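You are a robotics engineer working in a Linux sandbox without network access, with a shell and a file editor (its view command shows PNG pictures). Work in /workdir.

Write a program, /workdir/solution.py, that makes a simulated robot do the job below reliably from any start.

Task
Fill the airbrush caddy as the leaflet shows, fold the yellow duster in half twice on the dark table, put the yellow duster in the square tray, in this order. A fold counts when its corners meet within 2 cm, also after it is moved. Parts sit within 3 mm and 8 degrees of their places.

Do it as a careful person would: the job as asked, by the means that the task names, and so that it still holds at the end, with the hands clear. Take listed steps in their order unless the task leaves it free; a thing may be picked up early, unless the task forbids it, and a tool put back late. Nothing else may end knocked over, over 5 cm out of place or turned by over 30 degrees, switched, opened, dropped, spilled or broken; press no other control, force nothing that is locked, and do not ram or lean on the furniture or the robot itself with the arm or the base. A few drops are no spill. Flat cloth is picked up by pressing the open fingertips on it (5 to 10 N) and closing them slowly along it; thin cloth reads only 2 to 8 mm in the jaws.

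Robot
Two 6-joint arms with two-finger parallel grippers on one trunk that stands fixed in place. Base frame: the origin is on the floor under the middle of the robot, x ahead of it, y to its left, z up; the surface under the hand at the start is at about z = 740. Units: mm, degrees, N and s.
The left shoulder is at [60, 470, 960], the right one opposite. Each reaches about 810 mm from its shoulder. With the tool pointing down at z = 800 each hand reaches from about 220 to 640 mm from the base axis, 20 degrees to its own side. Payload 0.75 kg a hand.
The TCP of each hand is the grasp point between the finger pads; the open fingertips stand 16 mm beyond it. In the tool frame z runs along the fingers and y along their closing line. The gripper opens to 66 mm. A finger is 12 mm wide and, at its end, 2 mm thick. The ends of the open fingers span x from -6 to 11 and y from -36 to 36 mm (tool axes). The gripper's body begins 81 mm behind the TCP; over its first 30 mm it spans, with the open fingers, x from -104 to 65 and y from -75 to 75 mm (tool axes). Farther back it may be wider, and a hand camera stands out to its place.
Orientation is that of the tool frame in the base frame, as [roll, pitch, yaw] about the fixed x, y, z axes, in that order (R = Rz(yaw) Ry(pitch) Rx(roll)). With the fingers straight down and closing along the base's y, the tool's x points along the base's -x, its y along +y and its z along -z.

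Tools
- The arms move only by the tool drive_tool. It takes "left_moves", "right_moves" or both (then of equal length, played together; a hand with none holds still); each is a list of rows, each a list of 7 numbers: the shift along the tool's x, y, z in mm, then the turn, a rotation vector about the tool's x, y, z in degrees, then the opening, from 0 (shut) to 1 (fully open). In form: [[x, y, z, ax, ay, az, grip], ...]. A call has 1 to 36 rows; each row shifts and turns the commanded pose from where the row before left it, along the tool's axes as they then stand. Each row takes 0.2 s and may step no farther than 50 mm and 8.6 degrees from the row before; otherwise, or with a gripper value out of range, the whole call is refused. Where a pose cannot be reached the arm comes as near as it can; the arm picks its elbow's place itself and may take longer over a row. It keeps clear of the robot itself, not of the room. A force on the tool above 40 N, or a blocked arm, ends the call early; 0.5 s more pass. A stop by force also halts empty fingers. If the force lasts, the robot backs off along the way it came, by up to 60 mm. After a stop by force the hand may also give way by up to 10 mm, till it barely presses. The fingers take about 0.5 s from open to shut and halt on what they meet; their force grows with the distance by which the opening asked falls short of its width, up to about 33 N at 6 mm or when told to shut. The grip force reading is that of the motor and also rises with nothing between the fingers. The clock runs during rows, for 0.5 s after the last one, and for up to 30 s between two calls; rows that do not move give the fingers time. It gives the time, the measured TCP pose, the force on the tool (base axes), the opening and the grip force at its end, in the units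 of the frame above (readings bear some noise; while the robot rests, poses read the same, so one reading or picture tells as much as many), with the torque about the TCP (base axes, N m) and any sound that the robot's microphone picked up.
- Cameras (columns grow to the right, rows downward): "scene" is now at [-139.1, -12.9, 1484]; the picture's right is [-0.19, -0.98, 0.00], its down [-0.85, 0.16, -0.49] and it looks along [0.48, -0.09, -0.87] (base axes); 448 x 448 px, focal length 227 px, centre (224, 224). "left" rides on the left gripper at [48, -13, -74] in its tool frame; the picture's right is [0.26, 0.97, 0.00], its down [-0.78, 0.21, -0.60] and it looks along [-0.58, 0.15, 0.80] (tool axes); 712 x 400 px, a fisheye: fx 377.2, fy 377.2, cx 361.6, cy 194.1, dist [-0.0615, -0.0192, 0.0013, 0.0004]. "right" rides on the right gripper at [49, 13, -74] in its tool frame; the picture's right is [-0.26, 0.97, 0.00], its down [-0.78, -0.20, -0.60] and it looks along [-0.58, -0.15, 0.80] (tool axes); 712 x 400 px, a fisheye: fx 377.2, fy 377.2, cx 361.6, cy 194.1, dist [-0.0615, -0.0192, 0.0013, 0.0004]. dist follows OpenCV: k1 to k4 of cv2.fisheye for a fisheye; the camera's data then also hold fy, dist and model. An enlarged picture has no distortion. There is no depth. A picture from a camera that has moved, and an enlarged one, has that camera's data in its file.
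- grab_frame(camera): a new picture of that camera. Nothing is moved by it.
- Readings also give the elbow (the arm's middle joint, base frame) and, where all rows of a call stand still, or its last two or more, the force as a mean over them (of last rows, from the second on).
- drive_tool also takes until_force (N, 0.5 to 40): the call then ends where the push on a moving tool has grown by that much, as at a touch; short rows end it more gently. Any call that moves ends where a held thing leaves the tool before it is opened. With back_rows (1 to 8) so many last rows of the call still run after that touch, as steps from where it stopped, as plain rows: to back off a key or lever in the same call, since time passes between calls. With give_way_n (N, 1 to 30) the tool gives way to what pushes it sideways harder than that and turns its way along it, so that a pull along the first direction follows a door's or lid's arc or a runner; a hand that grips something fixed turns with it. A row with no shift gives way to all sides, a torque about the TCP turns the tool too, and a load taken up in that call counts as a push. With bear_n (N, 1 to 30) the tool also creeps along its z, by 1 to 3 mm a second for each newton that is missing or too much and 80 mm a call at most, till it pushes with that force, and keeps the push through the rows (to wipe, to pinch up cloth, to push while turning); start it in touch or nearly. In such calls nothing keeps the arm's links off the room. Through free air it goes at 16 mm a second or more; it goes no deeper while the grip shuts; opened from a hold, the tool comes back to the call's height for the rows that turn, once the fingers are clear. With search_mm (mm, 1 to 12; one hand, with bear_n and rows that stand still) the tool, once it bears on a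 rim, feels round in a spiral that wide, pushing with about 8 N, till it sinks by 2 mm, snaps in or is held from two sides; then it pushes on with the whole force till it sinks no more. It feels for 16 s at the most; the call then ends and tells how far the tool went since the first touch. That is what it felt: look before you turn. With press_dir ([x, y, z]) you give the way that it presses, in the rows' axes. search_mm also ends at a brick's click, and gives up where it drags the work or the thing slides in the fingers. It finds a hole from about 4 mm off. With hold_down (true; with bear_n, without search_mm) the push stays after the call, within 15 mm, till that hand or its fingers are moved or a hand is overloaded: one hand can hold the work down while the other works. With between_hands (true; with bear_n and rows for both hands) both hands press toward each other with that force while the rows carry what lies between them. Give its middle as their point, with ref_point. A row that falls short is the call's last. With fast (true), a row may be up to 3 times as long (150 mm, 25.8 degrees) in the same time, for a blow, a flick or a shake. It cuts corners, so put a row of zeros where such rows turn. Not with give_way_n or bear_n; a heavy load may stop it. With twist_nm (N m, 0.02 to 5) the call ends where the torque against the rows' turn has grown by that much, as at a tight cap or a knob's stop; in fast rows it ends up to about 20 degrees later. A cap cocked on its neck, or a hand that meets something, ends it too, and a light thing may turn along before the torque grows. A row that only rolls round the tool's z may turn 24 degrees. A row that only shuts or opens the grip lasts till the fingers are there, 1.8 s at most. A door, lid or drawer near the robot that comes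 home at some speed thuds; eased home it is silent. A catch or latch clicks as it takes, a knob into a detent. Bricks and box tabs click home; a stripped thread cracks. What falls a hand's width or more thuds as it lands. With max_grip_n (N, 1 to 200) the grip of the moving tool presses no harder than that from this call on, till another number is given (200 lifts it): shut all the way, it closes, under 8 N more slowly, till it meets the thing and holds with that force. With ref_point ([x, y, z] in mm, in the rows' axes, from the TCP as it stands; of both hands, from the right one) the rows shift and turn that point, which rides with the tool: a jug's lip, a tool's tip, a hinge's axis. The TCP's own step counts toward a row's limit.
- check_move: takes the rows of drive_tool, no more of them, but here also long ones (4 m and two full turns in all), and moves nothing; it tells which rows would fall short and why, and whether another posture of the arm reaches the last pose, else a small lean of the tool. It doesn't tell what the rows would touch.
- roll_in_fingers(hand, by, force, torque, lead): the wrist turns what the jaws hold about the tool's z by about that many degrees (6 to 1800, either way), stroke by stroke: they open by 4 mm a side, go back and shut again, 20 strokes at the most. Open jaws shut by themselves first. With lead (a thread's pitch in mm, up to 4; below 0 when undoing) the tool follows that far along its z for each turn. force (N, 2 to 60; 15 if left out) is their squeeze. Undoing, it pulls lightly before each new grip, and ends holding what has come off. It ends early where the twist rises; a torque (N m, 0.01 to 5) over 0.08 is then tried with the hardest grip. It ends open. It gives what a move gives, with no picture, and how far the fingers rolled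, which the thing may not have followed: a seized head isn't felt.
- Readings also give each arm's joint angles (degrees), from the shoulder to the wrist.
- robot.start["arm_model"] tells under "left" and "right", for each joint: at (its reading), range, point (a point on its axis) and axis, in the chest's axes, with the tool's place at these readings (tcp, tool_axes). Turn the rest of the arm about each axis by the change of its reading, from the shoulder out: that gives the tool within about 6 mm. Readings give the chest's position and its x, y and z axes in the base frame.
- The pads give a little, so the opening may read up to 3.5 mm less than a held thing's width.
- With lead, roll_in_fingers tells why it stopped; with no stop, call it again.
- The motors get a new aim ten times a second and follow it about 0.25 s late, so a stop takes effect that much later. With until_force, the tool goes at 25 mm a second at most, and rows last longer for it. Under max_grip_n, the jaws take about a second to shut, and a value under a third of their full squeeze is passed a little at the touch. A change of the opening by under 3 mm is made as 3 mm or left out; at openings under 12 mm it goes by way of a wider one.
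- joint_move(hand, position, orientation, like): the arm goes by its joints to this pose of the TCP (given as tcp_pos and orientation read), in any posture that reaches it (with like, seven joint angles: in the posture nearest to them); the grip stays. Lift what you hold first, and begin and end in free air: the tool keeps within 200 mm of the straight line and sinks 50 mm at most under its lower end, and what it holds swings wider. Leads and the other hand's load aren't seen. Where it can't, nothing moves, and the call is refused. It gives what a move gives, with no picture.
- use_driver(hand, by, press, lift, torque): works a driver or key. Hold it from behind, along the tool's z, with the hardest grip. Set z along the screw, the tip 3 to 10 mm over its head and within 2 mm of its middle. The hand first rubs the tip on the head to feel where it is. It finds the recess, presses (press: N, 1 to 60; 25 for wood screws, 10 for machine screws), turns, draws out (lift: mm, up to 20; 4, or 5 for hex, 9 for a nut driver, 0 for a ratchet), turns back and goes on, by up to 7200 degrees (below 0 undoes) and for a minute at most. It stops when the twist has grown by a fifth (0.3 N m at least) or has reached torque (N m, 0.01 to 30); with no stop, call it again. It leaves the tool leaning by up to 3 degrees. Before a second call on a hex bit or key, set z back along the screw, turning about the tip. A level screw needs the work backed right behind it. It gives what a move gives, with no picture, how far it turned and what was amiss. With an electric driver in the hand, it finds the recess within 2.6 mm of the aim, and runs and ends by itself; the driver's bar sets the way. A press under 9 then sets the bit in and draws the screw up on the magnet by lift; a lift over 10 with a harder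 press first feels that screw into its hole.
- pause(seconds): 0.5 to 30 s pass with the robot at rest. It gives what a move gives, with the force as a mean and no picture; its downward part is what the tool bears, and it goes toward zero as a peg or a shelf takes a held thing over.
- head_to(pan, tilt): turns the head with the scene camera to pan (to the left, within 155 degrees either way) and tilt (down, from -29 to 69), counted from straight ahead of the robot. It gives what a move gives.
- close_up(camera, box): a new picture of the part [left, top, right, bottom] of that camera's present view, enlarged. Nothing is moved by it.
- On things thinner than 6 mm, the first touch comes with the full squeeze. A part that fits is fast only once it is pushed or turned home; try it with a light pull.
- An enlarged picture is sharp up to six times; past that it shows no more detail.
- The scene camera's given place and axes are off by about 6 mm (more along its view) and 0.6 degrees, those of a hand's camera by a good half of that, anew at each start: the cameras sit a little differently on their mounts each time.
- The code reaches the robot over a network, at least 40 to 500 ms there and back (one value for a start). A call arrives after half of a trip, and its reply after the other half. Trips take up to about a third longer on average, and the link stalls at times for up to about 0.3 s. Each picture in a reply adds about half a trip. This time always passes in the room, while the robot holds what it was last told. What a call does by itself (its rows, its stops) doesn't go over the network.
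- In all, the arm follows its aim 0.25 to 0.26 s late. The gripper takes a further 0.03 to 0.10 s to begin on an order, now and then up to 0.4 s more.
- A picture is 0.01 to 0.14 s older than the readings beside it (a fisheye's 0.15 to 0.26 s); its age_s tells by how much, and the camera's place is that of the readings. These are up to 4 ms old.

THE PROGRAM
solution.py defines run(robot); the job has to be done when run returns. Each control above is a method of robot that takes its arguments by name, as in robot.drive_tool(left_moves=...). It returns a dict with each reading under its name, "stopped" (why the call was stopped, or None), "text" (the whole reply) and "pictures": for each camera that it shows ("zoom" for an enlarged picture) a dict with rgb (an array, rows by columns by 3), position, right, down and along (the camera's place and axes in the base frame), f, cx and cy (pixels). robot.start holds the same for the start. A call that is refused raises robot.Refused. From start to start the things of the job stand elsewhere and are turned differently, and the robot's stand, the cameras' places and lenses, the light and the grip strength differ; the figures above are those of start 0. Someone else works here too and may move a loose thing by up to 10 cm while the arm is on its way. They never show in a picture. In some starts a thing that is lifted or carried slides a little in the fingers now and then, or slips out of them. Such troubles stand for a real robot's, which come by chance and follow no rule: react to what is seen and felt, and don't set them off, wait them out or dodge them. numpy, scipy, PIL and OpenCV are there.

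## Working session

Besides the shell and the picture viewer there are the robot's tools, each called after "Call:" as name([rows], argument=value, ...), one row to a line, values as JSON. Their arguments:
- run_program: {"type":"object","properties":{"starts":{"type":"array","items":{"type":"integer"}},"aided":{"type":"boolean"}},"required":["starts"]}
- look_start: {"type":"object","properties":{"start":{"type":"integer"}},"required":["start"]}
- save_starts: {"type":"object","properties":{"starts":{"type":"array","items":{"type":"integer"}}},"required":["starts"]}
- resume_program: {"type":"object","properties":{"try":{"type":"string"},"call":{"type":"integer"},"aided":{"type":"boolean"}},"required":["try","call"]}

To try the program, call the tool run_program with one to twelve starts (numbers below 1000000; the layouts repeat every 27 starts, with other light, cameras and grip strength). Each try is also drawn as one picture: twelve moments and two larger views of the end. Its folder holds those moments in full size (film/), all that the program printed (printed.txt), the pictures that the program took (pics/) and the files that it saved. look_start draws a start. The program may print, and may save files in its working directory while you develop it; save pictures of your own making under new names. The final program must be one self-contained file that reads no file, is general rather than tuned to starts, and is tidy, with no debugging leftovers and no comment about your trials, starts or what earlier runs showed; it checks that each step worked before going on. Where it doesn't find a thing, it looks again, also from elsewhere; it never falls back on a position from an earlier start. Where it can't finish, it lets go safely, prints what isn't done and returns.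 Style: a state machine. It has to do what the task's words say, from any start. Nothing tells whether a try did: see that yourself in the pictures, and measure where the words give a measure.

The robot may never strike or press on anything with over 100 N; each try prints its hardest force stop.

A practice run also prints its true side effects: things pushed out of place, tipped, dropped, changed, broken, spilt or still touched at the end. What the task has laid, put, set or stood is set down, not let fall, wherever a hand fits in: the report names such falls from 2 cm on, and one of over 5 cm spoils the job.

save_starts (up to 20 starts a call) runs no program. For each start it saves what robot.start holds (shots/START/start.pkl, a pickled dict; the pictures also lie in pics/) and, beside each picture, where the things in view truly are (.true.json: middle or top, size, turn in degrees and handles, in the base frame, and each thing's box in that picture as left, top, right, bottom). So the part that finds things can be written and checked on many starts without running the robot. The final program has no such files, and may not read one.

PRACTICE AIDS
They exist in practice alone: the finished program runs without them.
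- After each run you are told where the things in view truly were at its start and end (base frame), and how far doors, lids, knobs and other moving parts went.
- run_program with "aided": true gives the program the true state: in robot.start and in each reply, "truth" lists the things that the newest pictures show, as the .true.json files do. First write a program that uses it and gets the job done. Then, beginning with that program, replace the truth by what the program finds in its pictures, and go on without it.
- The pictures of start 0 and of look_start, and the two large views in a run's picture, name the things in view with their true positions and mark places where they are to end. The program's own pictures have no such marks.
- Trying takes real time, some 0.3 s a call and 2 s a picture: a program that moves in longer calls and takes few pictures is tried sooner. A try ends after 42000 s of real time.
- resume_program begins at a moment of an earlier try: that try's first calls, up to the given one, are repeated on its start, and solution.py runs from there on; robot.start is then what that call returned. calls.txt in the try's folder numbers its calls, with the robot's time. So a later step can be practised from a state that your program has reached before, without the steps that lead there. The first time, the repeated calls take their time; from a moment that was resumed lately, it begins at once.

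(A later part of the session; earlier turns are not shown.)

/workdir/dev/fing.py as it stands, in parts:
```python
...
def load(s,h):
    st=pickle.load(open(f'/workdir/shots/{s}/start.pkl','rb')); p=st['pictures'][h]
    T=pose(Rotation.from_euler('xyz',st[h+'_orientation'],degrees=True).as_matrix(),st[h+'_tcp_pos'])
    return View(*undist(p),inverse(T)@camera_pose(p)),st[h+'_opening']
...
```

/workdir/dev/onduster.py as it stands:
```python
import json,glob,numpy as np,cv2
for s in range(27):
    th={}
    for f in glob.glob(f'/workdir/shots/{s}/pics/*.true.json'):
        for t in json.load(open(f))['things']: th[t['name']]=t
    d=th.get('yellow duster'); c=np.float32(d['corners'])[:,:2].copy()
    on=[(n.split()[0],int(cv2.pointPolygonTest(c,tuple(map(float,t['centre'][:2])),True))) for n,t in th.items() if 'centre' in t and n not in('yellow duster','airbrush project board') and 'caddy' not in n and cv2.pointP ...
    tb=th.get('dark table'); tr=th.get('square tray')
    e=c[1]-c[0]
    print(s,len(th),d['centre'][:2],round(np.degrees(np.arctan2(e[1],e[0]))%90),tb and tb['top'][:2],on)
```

View /workdir/dev/a.png

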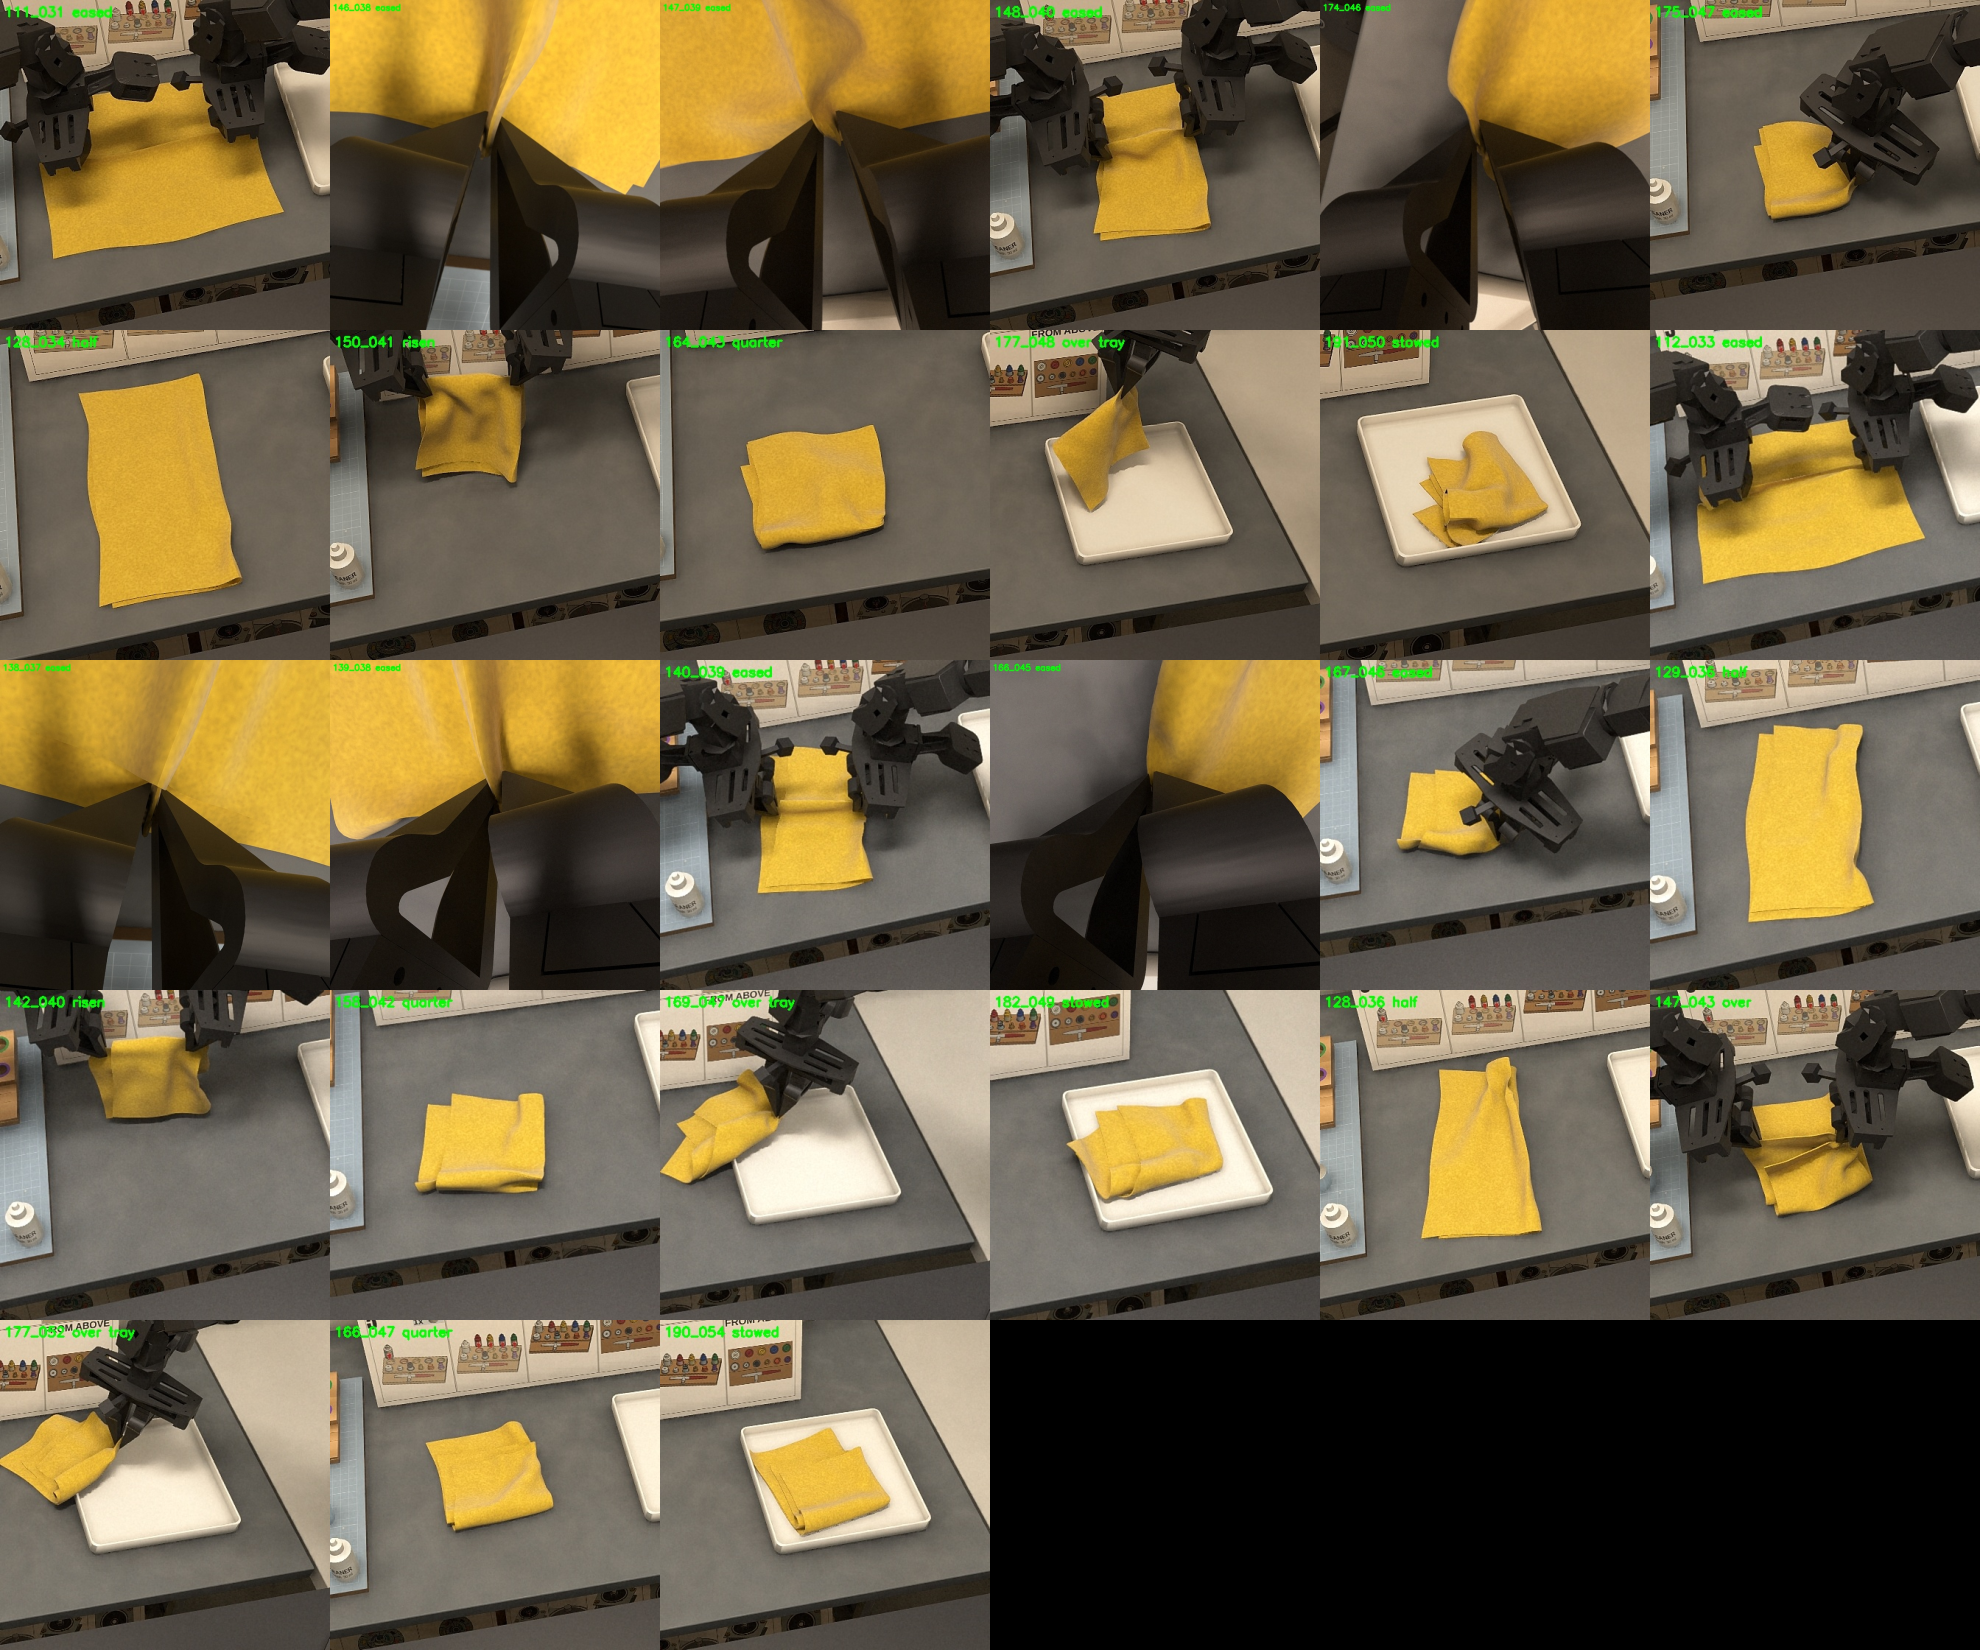

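```bash
cd /workdir; grep -h STOPPED runs/016_*/notes.txt | cut -c1-150 | sort -k3 | awk '{$1="";$2="";print}' | sort | uniq -c; for s in 39 93 147 228 201; do echo == $s; grep -E "TRUTH (turned|laid|risen)" runs/016_start$s/notes.txt | cut -c1-130 | head -4; done; cd dev; python onduster.py | cut -c1-150; python -c "import mujoco" ; which gcc cc g++ clang; python - <<'E'
import json,glob
f=sorted(glob.glob('/workdir/shots/12/pics/*scene*.true.json'))[0]
t=json.load(open(f)); t=t['things'] if isinstance(t,dict) else t
for x in t:
    if any(k in x['name'] for k in ('duster','tray','leaflet','table','board')): print(x)
E
```

```text
      1   STOPPED stopped in row 12 (right hand): the held thing left the tool; the commanded pose is now the measured one
      1   STOPPED stopped in row 15 (left hand): the held thing left the tool; the commanded pose is now the measured one
      1   STOPPED stopped in row 15 (right hand): the held thing left the tool; the commanded pose is now the measured one
      1   STOPPED stopped in row 4 (left hand): it sank and bears again, or is held from two sides; the commanded pose is now the measured one
      1   STOPPED stopped in row 6 (right hand): the force on the tool passed its limit at 41 N (the readings are from after the stop); the commanded
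      2   STOPPED stopped in row 8 (left hand): the held thing left the tool; the commanded pose is now the measured one
== 39
[114 231s] TRUTH turned [[555, 101, 775], [301, 126, 741], [300, 124, 746], [534, 85, 752]] 0.15 878.0 pairs 35.01 5.48 all 257.67
[116 237s] TRUTH laid [[552, 47, 742], [294, 77, 741], [294, 58, 741], [536, 52, 741]] 0.45 764.0 pairs 16.79 19.0 all 259.74
[151 294s] TRUTH laid [[499, 62, 742], [464, 49, 759], [457, 25, 749], [496, 48, 741]] 0.29 766.0 pairs 14.35 26.93 all 56.41
[179 342s] TRUTH laid [[477, -198, 764], [459, -223, 748], [439, -234, 749], [476, -200, 745]] 0.3 774.0 pairs 19.13 22.85 all 54.
== 93
[105 214s] TRUTH turned [[550, 103, 755], [315, 146, 753], [294, 105, 748], [540, 85, 755]] 0.13 883.0 pairs 20.59 46.34 all 256.1
[107 219s] TRUTH laid [[541, 74, 743], [281, 78, 741], [276, 50, 741], [534, 65, 741]] 0.49 769.0 pairs 11.58 28.44 all 266.09
[142 281s] TRUTH laid [[480, 92, 744], [446, 81, 747], [421, 38, 745], [477, 79, 741]] 0.3 772.0 pairs 13.67 49.78 all 79.99
[169 328s] TRUTH laid [[500, -223, 747], [465, -217, 751], [439, -259, 748], [495, -227, 745]] 0.28 773.0 pairs 6.71 49.49 all 70.
== 147
[106 224s] TRUTH turned [[548, 93, 752], [296, 113, 743], [302, 101, 747], [537, 76, 752]] 0.14 881.0 pairs 20.25 14.0 all 252.95
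[108 230s] TRUTH laid [[542, 72, 743], [281, 71, 741], [281, 48, 741], [534, 63, 741]] 0.48 768.0 pairs 12.21 23.0 all 262.11
[143 292s] TRUTH laid [[319, 49, 741], [344, 21, 768], [383, -9, 742], [301, -9, 741]] 0.26 780.0 pairs 60.73 55.65 all 86.38
[170 343s] TRUTH laid [[335, -194, 763], [393, -242, 749], [424, -261, 749], [284, -285, 773]] 0.33 785.0 pairs 104.8 36.36 all 14
== 228
[114 249s] TRUTH turned [[550, 94, 750], [290, 108, 746], [289, 91, 750], [544, 90, 751]] 0.12 878.0 pairs 7.28 17.49 all 261.02
[116 255s] TRUTH laid [[543, 70, 743], [282, 66, 741], [278, 54, 741], [539, 62, 741]] 0.49 772.0 pairs 9.17 12.65 all 265.49
[150 323s] TRUTH risen [[471, 73, 759], [426, 79, 778], [428, 74, 760], [471, 63, 756]] 0.13 886.0 pairs 10.44 18.79 all 52.58
[152 328s] TRUTH laid [[428, 70, 742], [400, 77, 741], [426, 71, 741], [427, 60, 744]] 0.24 776.0 pairs 10.25 26.68 all 32.05
== 201
[115 289s] TRUTH turned [[545, 95, 772], [300, 127, 750], [282, 109, 744], [538, 94, 752]] 0.13 885.0 pairs 21.21 26.15 all 264.86
[117 295s] TRUTH laid [[554, 39, 742], [297, 85, 743], [287, 88, 742], [544, 60, 741]] 0.45 776.0 pairs 23.28 10.49 all 271.46
[142 358s] TRUTH risen [[493, 33, 746], [456, 56, 760], [461, 65, 754], [479, 57, 754]] 0.1 880.0 pairs 28.91 11.92 all 45.96
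[144 364s] TRUTH laid [[452, 38, 741], [414, 55, 741], [430, 61, 741], [440, 67, 742]] 0.26 774.0 pairs 31.4 17.09 all 41.63
0 16 [422.0, -174.0] 89 [500.0, -150.0] [('yellow', -42), ('blue', 95), ('nozzle', 45)]
1 16 [472.0, -124.0] 89 [550.0, -100.0] [('blue', 37), ('cleaner', -39), ('large', 21), ('brass', -8), ('nozzle', -41)]
2 16 [472.0, -74.0] 89 [550.0, -50.0] [('blue', 44), ('large', 55), ('nozzle', -2)]
3 16 [472.0, -173.0] 89 [550.0, -150.0] [('red', 60), ('cleaner', -3), ('nozzle', 27)]
4 16 [422.0, -74.0] 89 [500.0, -50.0] [('red', 38), ('yellow', 46), ('blue', -15), ('small', -36), ('brass', 51)]
5 16 [522.0, -24.0] 89 [600.0, 0.0] [('small', 42), ('moisture', 109)]
6 16 [422.0, -23.0] 89 [499.0, 0.0] [('green', 13), ('large', -34), ('nozzle', 48), ('needle', 114)]
7 16 [472.0, -73.0] 89 [550.0, -50.0] [('airbrush', 20), ('large', 22)]
8 15 [522.0, 26.0] 89 [600.0, 50.0] [('cleaner', 28), ('moisture', 37)]
9 15 [472.0, -23.0] 89 [549.0, 0.0] [('red', 84), ('blue', 30), ('small', 43)]
10 16 [522.0, -124.0] 89 [600.0, -100.0] [('cleaner', -41), ('small', 15), ('brass', 38), ('nozzle', -22)]
11 15 [522.0, -23.0] 89 [599.0, 0.0] [('large', -33), ('needle', 24)]
12 16 [422.0, -24.0] 89 [500.0, 0.0] [('small', 83), ('moisture', 34)]
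13 16 [472.0, -24.0] 89 [550.0, 0.0] [('red', 49), ('blue', 56), ('small', 27), ('nozzle', -20)]
14 16 [422.0, -23.0] 89 [499.0, 0.0] [('airbrush', -34), ('blue', 98), ('small', 47), ('moisture', 38)]
15 16 [472.0, -174.0] 89 [550.0, -150.0] [('green', 24), ('nozzle', 23), ('needle', 32)]
16 16 [476.0, -143.0] 90 [550.0, -100.0] [('green', -24), ('cleaner', 24), ('moisture', 71)]
17 16 [522.0, 27.0] 89 [599.0, 50.0] [('blue', 64), ('green', 7), ('brass', -21)]
18 16 [422.0, 27.0] 89 [499.0, 50.0] [('red', 77), ('small', -40), ('nozzle', 14)]
19 16 [522.0, -123.0] 89 [600.0, -100.0] [('moisture', 72), ('nozzle', 26)]
20 16 [422.0, -23.0] 89 [499.0, 0.0] [('airbrush', -21), ('cleaner', 104), ('small', 45), ('nozzle', -7)]
21 16 [422.0, -124.0] 89 [500.0, -100.0] [('red', -41), ('large', 52)]
22 16 [422.0, -124.0] 89 [500.0, -100.0] [('yellow', 64), ('blue', 45), ('large', 35), ('moisture', 0)]
23 16 [422.0, -124.0] 89 [500.0, -100.0] [('red', 19), ('large', 0)]
24 16 [422.0, -124.0] 89 [500.0, -100.0] [('blue', 40), ('large', 81), ('nozzle', 31)]
25 16 [472.0, -73.0] 89 [550.0, -50.0] [('yellow', 69), ('large', 33)]
26 15 [534.0, -97.0] 89 [600.0, -50.0] [('red', 17)]
{'name': 'yellow duster', 'centre': [422.0, -24.0, 741.0], 'corners': [[296.0, 107.0, 741.0], [292.0, -153.0, 741.0], [555.0, -160.0, 741.0], [559.0, 100.0, 741.0]], 'top_z': 742.0, 'own_corners': [[555.0, -160.0, 741.0], [559.0, 100.0, 741.0], [296.0, 107.0, 741.0], [292.0, -153.0, 741.0]], 'lies_open': 1.0, 'box': [201, 201, 255, 242]}
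{'name': 'dark table', 'top': [500.0, 0.0, 740.0], 'size': [928.0, 488.0], 'yaw': -90.0}
{'name': 'square tray', 'top': [421.0, -295.0, 744.0], 'size': [194.0, 194.0], 'yaw': 90.0}
{'name': 'airbrush project board', 'centre': [461.0, 290.0, 745.0], 'size': [300.0, 340.0, 10.0], 'yaw': -90.0, 'tilt': 0, 'foot_top_z': [740.0, 750.0], 'box': [132, 191, 199, 242]}which: no gcc in (/usr/local/sbin:/usr/local/bin:/usr/sbin:/usr/bin:/sbin:/bin)
which: no cc in (/usr/local/sbin:/usr/local/bin:/usr/sbin:/usr/bin:/sbin:/bin)
which: no g++ in (/usr/local/sbin:/usr/local/bin:/usr/sbin:/usr/bin:/sbin:/bin)
which: no clang in (/usr/local/sbin:/usr/local/bin:/usr/sbin:/usr/bin:/sbin:/bin)
```

```bash
cd /workdir; cat src/50_plan.py; sed -n 1,80p src/60_parts.py
```

```text
# ---------------------------------------------------------------- planning

class World:
    """What is known of the table and the things on it."""

    def __init__(self, caddy):
        self.parts, self.duster, self.tray = {}, None, None
        self.set_caddy(caddy)

    def set_caddy(self, caddy):
        self.caddy = Thing('caddy', CADDY, caddy, spread(0.15, 0.08))
        self.board = Thing('board', BOARD, caddy @ BOARD_FROM_CADDY)
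        self.table = Thing('table', Block((-2000, -2000, 0), (2000, 2000, TABLE_Z)), np.eye(4))
        # The hands stay off the wall behind the caddy, the leaflet stand beside it and the robot's own base.
        self.walls = [Thing('wall', Block((175, -2000, -10), (900, 2000, 900)), caddy),
                      Thing('leaflet', Block((14, -560, -10), (200, -155, 225)), caddy),
                      Thing('robot', Block((-500, -2000, 0), (160, 2000, 840)), np.eye(4))]

    @property
    def floors(self):
        """What things may stand on."""
        return [self.table, self.board, self.caddy] + ([self.tray] if self.tray else [])

    def place(self, name):
        """The pose of a part when it is in the caddy."""
        if name == 'airbrush':
            return self.caddy.T @ Caddy.GROOVE
        return self.caddy.T @ pose(position=(*KIT[name][2], Caddy.FLOOR))

    def error(self, part):
        """Distance and angle of a part from its place."""
        goal = self.place(part.name)
        turned = norm(twist_between(goal, part.T)[3:]) if part.name == 'airbrush' else angle(part.T[:3, 2], goal[:3, 2])
        return norm(part.middle - part.at(goal).middle), turned

    def reachable(self, points):
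        """Whether points are over the open table tops."""
        x, y, _ = np.moveaxis(carry(inverse(self.caddy.T), points), -1, 0)
        return (x > -300) & (x < np.where(y > -165, 170, 25))

    def others(self, name=None):
        return [part for part in self.parts.values() if part.name != name]

    def clearance(self, poses, cloud, skip=None, off_walls=0):
        """Least distance of a cloud in the tool frame from everything, for each pose.
        The fingertips may come three times as near to what things stand on."""
        points = (cloud @ np.swapaxes(poses[:, :3, :3], 1, 2) + poses[:, None, :3, 3]).reshape(-1, 3)
        gap = np.full(len(points), 40.0)
        low = np.flatnonzero(points[:, 2] < TABLE_Z + 130)
        for thing in self.floors:
            gap[low] = np.minimum(gap[low], thing.distance(points[low]))
        gap *= np.tile(np.where(abs(cloud[:, 2] - Fingers.TIP + 4) < 7, 3, 1), len(poses))
        for thing in self.others(skip):
            near = low[((points[low] - thing.middle) ** 2).sum(1) < (thing.shape.reach + 30) ** 2]
            gap[near] = np.minimum(gap[near], thing.distance(points[near]))
        for thing in self.walls:
            gap[thing.distance(points) < off_walls] = -1
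        return gap.reshape(len(poses), -1).min(1)

    def has_room(self, part):
        """Whether a part would lie flat at its pose, with room round it."""
        points = carry(part.T, part.shape.surface(8)[0])
        on_board = self.board.distance(points * (1, 1, 0) + Z * (BOARD_Z - 5)) < 0
        return on_board.all() == on_board.any() and all(other.distance(points).min() > 14 for other in self.others(part.name) + [self.caddy])

    def free_spots(self, skip):
        """Roomy places on the board, or failing that on the duster, to put a part down for a new grip."""
        grid = np.stack(np.meshgrid(np.arange(-140, 0, 20), np.arange(-120, 121, 20), 0), -1).reshape(-1, 3)
        spots = [(point, 0) for point in carry(self.board.T, grid)]
        if self.duster is not None:
            middle = self.duster.middle
            spots += [(middle + (x, y, 0), 3) for x in range(-90, 91, 30) for y in range(-90, 91, 30)]
        points = np.array([point for point, _ in spots])
        room = np.min([thing.distance(points + 15 * Z) for thing in self.others(skip) + [self.caddy]], 0)
        chosen = []
        for index in np.argsort([extra * 30 - min(gap, 70) for gap, (_, extra) in zip(room, spots)]):
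            if room[index] > 32 and all(norm(points[index] - other) > 75 for other, _ in chosen):
                chosen.append(spots[index])
        return chosen


PLAY = 8.0      # how much wider than a part the fingers open
PAD = np.array([3.5, 0, Fingers.TIP - 3.7])     # the point of the pads that a part's axis runs through
OVER_GROOVE = 3.7       # the fingertips are on the caddy before the airbrush is at the bottom of its groove


def hand_cloud(arm, opening):
    return np.vstack([Fingers(opening).points(), hand_points(arm.side)])


class Holds:
    """The ways to hold a part, or only a given one: tool poses in its frame, widths and costs."""

    def __init__(self, shape, only=None):
        self.spins = np.array([pose(turn(Z * spin)) for spin in range(0, 1 if shape is AIRBRUSH else 360, 10)])
        if only:
            self.T, self.width, self.cost = only[0][None], np.array([only[1]]), np.zeros(1)
            return
        if shape is AIRBRUSH:
            leans, rolls = range(40, 141, 10), range(0, 360, 10)
            grips = [(BARREL_AXIS, 6.3, height, extra) for height, extra in ((-11, 0), (2, 0.3), (-28, 1.5), (36, 2))]
            grips.append((VALVE_AXIS, 5.5, 18, 2.5))
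            options = [(grip, roll, side * lean) for grip in grips[:4] for roll in rolls for lean in leans for side in (1, -1)]
            options += [(grips[4], roll, lean) for roll in (0, 180) for lean in range(-180, 180, 10)]
        else:
            shoulder = shape.z[shape.r > shape.radius - 0.3].max()
            grips = [(np.eye(4), shape.radius, shoulder - below, extra) for below, extra in ((8, 0), (4, 0.5), (14, 0.3))]
            if shape.height > shoulder + 15:
                grips.append((np.eye(4), 8.2, shoulder + 10, 3))
            leans = (0, 8, 16, 24, 32, 38, 43, 47, 51, 55, 60, 67, 78, 90)
            options = [(grip, 0, lean) for grip in grips for lean in sorted({*leans, *np.negative(leans)})]
        T = np.array([axis @ pose(pointing(roll, lean), Z * height) @ pose(position=-PAD)
                      for (axis, _, height, _), roll, lean in options])
        width, cost = np.array([(2 * grip[1], grip[3]) for grip, _, _ in options]).T
        clouds = {w: np.vstack([Fingers(w + PLAY).points(), hand_points(1), hand_points(-1)]) for w in set(width)}
        free = np.array([shape.distance(carry(tool, clouds[w])).min() > 2 for tool, w in zip(T, width)])
        self.T, self.width, self.cost = T[free], width[free], cost[free]


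def posture_cost(arm, poses):
    """How awkward tool poses are for the arm; infinite where it can't take them."""
    q = arm.calibration.joints(poses)
    margin = arm.margin(q)
    cost = (np.maximum(1 - margin / (20, 6, 10, 40, 14, 14), 0) ** 2).sum(-1) * 3
    cost += (q[..., 3] / 110) ** 2 + (q[..., 5] / 170) ** 2
    return np.where(margin.min(-1) > 0, cost, np.inf)


def best_tools(world, arm, part, holds, wanted, needs_view):
    """For each wanted hold of a part at its pose: the least cost and the tool pose that has it."""
    poses = part.T @ holds.spins[:, None] @ holds.T[None]
    lean = np.arccos(np.clip(-poses[..., 2, 2], -1, 1)) / RAD
    camera_dip = -np.arcsin(np.clip(poses[..., 2, 0], -1, 1)) / RAD
    askew = np.arcsin(np.clip(abs(poses[..., 2, 1]), 0, 1)) / RAD
    cost = (lean / 40) ** 2 + (askew / 8) ** 2 + needs_view * np.minimum(np.maximum(camera_dip - 12, 0) / 8, 3) ** 2
    cost[(lean > 62) | (askew > 40) | ~wanted] = np.inf
    open_ = np.isfinite(cost)
    cost[open_] += posture_cost(arm, poses[open_]) + 0.3 * posture_cost(arm, shifted(poses[open_], Z * 85))
    for width in set(holds.width):
        open_ = np.isfinite(cost) & (holds.width == width)
        if open_.any():
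            gap = world.clearance(poses[open_], hand_cloud(arm, width + PLAY), part.name, 10)
            cost[open_] += np.where(gap > 2.5, np.maximum(10 - gap, 0) ** 2 / 8, np.inf)
    best, columns = cost.argmin(0), np.arange(len(holds.T))
    return cost[best, columns], poses[best, columns]


class Move:
    """One arm takes a part with one hold from where it is to a goal."""

    def __init__(self, cost, arm, part, width, pick, goal, place, final):
        self.cost, self.arm, self.part, self.width = cost, arm, part, width
        self.pick, self.goal, self.place, self.final = pick, goal, place, final


class Planner:
    """Chooses the next move for a part: into its place, or to a spot from where that is easier."""
    DETOUR = 7.0

    def __init__(self, world, arms):
        self.world, self.arms, self.holds = world, arms, {}
        self.random = np.random.default_rng(0)

    def resting_poses(self, part, spot):
        """Poses in which a part may rest at a spot, each with the poses to let go at and their costs."""
        if part.shape is AIRBRUSH:
            flat = [pose(turn(Z * heading), spot + Z * BARREL.radius) for heading in range(30, 390, 30)]
            flat = [T for T in flat if self.world.has_room(part.at(T))]
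            # Let go with its valve up, the airbrush rolls over by itself.
            return [(T, [(shifted(T, Z * roll / 12) @ pose(turn(X * roll)), roll / 25) for roll in (0, 25, 50, 68)])
                    for T in flat]
        return [(pose(position=spot), [(pose(position=spot), 0)])]

    def next_move(self, part, failures):
        world = self.world
        if part.name not in self.holds:
            self.holds[part.name] = Holds(part.shape)
        holds = self.holds[part.name]
        every = np.ones(len(holds.T), bool)
        hold_cost = holds.cost + self.random.uniform(0, 1.5 * failures, len(holds.T))
        goal = shifted(world.place(part.name), Z * OVER_GROOVE * (part.shape is AIRBRUSH))
        picks = {arm: best_tools(world, arm, part, holds, every, True) for arm in self.arms}
        places = {arm: best_tools(world, arm, part.at(goal), holds, every, True) for arm in self.arms}

        def cheapest(arm, target, placing, extra, final):
            total = picks[arm][0] + placing[0] + hold_cost + extra + (arm is not self.arms[0])
            k = total.argmin()
            return Move(total[k], arm, part, holds.width[k], picks[arm][1][k], target, placing[1][k], final)

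        best = min((cheapest(arm, goal, places[arm], 0, True) for arm in self.arms), key=lambda move: move.cost)
        floor = self.DETOUR + min(cost.min() for cost, _ in picks.values()) + min(cost.min() for cost, _ in places.values())
        for spot, spot_cost in world.free_spots(part.name):
            for rest, releases in self.resting_poses(part, spot):
                if floor + spot_cost + 1.5 > best.cost:
                    continue
                onward = min((best_tools(world, arm, part.at(rest), holds, np.isfinite(places[arm][0]), True)[0]
                              + places[arm][0] + holds.cost).min() for arm in self.arms)
                for arm, (release, extra) in itertools.product(self.arms, releases):
                    extra += self.DETOUR + spot_cost + onward
                    placing = best_tools(world, arm, part.at(release), holds, picks[arm][0] + extra < best.cost, False)
                    best = min(best, cheapest(arm, release, placing, extra, False), key=lambda move: move.cost)
        if not np.isfinite(best.cost):
            raise Trouble(f'no way to take the {part.name}')
        return best

    def aside(self, arm):
        """A move that puts down, at a free spot, what the arm already holds."""
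        held, moves = arm.held, []
        hold = Holds(held.shape, (inverse(held.T), arm.opening + 1))
        for spot, spot_cost in self.world.free_spots(held.name):
            for _, releases in self.resting_poses(held, spot):
                for release, extra in releases:
                    (cost,), (tool,) = best_tools(self.world, arm, held.at(release), hold, np.ones(1, bool), False)
                    moves.append(Move(cost + spot_cost + extra, arm, held, hold.width[0], None, release, tool, False))
        best = min(moves, key=lambda move: move.cost, default=None)
        if best is None or not np.isfinite(best.cost):
            raise Trouble(f'no place to put the {held.name} down')
        return best


def raised(T, height):
    return shifted(T, Z * np.maximum(height - T[..., 2, 3], 0)[..., None])


def travel_route(world, arm, goal, opening, margin=12):
    """Up, across and down to a pose, as low as there is room for the hand and its load."""
    cloud = hand_cloud(arm, max(arm.opening, opening))
    if arm.held:
        cloud = np.vstack([cloud, carry(arm.held.T, arm.held.shape.surface(9)[0])])
    start, calibration = arm.T, arm.calibration
    heights = np.arange(min(start[2, 3], goal[2, 3]), 1150, 15)
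    for height, pull in sorted(itertools.product(heights, (0, 60, 130)), key=lambda way: way[0] + 0.7 * way[1]):
        a, b = raised(start, height), raised(goal, height)
        qa, qb = calibration.joints(a), calibration.joints(b)
        if min(arm.margin(qa).min(), arm.margin(qb).min()) < -1.4:
            continue
        count = max(row_count(a, b, 0.9), int(abs(qb - qa).max() / 5.5) + 2, pull // 10)

        def across(share):
            poses = raised(calibration.tool(qa + (qb - qa) * share[:, None]), height)
            homeward = unit((arm.chain.shoulder - poses[:, :3, 3]) * (1, 1, 0))
            return shifted(poses, homeward * pull * np.sin(np.pi * share)[:, None])

        fine = across(np.linspace(0, 1, 3 * count))
        if arm.margin(calibration.joints(fine)).min() > -1.4 and world.clearance(fine, cloud).min() > margin:
            up = straight(start, a, 0.45) if a[2, 3] > start[2, 3] + 0.5 else fine[:0]
            down = straight(b, goal) if b[2, 3] > goal[2, 3] + 0.5 else fine[:0]
            return arm.route(np.concatenate([up, across(eased(count)), down])), len(up)
    raise Trouble('no free way for the hand')


def travel(world, arm, goal, opening=None, margin=12):
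    """Go to a pose over everything; the fingers take their new opening on the way across."""
    now = arm.grip * arm.WIDEST
    opening = now if opening is None else opening
    route, rising = travel_route(world, arm, goal, opening, margin)
    if not arm.aim_known:
        if rising:
            arm.follow(route[:rising], free=False)
        arm.jump(route[rising - 1] if rising else arm.q)
        route, rising = route[rising:], 0
    arm.follow(route, np.where(np.arange(len(route)) < rising, now, opening))


def clear_above(world, arm, T, cloud, skip=None, least=25):
    """The lowest pose straight above T where a cloud has room."""
    poses = shifted(np.tile(T, (14, 1, 1)), np.outer(least + 8 * np.arange(14), Z))
    return poses[np.argmax(np.r_[world.clearance(poses, cloud, skip)[:-1] > 14, True])]


def viewpoint(world, arm, target, distance, heading, lean=0, room=50):
    """A tool pose from which the hand camera sees a target, as near to the wished one as the arm allows."""
    options = np.array(list(itertools.product(range(-180, 180, 15), range(-50, 51, 10), (1, 1.25, 1.6, 2.1))))
    poses = np.tile(np.eye(4), (len(options), 1, 1))
    poses[:, :3, :3] = hinge(Z, options[:, 0]) @ hinge(-Y, options[:, 1]) @ pointing(0)
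    sight = unit((-0.36, 0.12 * arm.side, 0.93)) * distance * options[:, 2:] + arm.calibration.mount[:3, 3]
    poses[:, :3, 3] = target - (poses[:, :3, :3] @ sight[..., None])[..., 0]
    cost = (posture_cost(arm, poses) + (wrap(options[:, 0] - heading) / 30) ** 2 + ((options[:, 1] - lean) / 20) ** 2
            + 6 * (options[:, 2] - 1))
    cost[poses[:, 2, 3] < TABLE_Z + 95 + room] = np.inf
    order = np.argsort(cost)[:min(300, np.isfinite(cost).sum())]
    if len(order):
        order = order[world.clearance(poses[order], hand_cloud(arm, arm.WIDEST)) > min(room, 35)]
    if not len(order):
        raise Trouble('no pose to look from')
    return poses[order[0]]


# ------------------------------------------------------- handling the parts

def frame_round(thing, margin):
    """Points round a thing, to frame a picture."""
    points = carry(thing.T, thing.shape.surface(12)[0])
    return np.concatenate([points + step * margin for step in (X, -X, Y, -Y)])


def frame_at(point, half):
    return point + half * np.array([X + Y, X - Y, Y - X, -X - Y])


def park(world, arm):
    """Take a hand out to its side, where it hides nothing."""
    if not arm.parked:
        goal = pose(pointing(0), (330, 540 * arm.side, 1050))
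        if world is None:
            arm.jump(arm.chain.joints(goal))
        else:
            travel(world, arm, goal, arm.WIDEST)
        arm.parked = True


def withdraw(world, arm):
    """Lift an empty hand straight up from wherever it was left."""
    if arm.T[2, 3] < BOARD_Z + 110:
        way = straight(arm.T, raised(arm.T, BOARD_Z + 110), 0.3)
        reachable = np.cumprod(arm.margin(arm.calibration.joints(way)).min(1) > -1.4) > 0
        if reachable.any():
            arm.follow(arm.route(way[reachable]), free=False)


def hover(world, arm, target, distance, turned=0, lean=0):
    """Bring the hand camera over a target, at a distance that is safe for what is known of the arm."""
    heading = bearing(target - arm.chain.shoulder) + turned
    unsure = arm.uncertainty(viewpoint(world, arm, target, distance, heading, lean, 20))
    goal = viewpoint(world, arm, target, distance, heading, lean, min(10 + 3 * unsure, 80))
    travel(world, arm, goal, arm.WIDEST, min(12 + 2 * unsure, 35))


def calibrate(world, arm):
    """Learn how the hand truly lies from views of the caddy and of the fingertips."""
    target = carry(world.caddy.T, (10, 0, Caddy.TOP))
    frame = carry(world.caddy.T, list(itertools.product((-150, 110), (-150, 150), (15,))))
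    views, fingertips = 0, False
    for turned, lean in ((0, 10), (50, 10), (-155, -25), (-40, 20), (20, 0), (0, 25)):
        hover(world, arm, target, 250, turned, lean)
        fingertips = fingertips or arm.find_fingertips()
        view = arm.look(frame)
        if arm.observe(view, world.caddy, world.others()) is not None:
            views, reference = views + 1, board_tones(view, world)
            arm.tones = arm.tones if reference is None else reference
        note('calibrate', arm.name, views, fingertips, arm.tones, arm.calibration.state[:6])  # dev
        if views >= 3 and fingertips:
            break
    if not views:
        raise Trouble(f'the {arm.name} hand does not see the caddy')
    arm.calibrated = True


def calibrate_over_duster(world, arm, views):
    """Extend what is known of the arm to its postures over the duster."""
    for turned, lean in ((0, 0), (-50 * arm.side, 15), (40 * arm.side, -10))[:views]:
        hover(world, arm, world.duster.middle, 260, turned, lean)
        arm.observe(arm.look(world.duster.corners), world.duster.landmark(), world.others())


def examine(world, arm, name):
    """Find out from close by how a part lies."""
    part = world.parts[name]
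    for turned in (0, -70 * arm.side, 50 * arm.side):
        hover(world, arm, part.middle, 130 + part.shape.reach, turned)
        view = arm.look(frame_at(part.middle, part.shape.reach + 22))
        seen = Finder(view, world).find([name]).get(name)
        if seen is not None and norm(seen.middle - part.middle) < 40:
            seen.plain, world.parts[name] = True, seen
            return
    raise Trouble(f'the {name} is not where it was seen')
```

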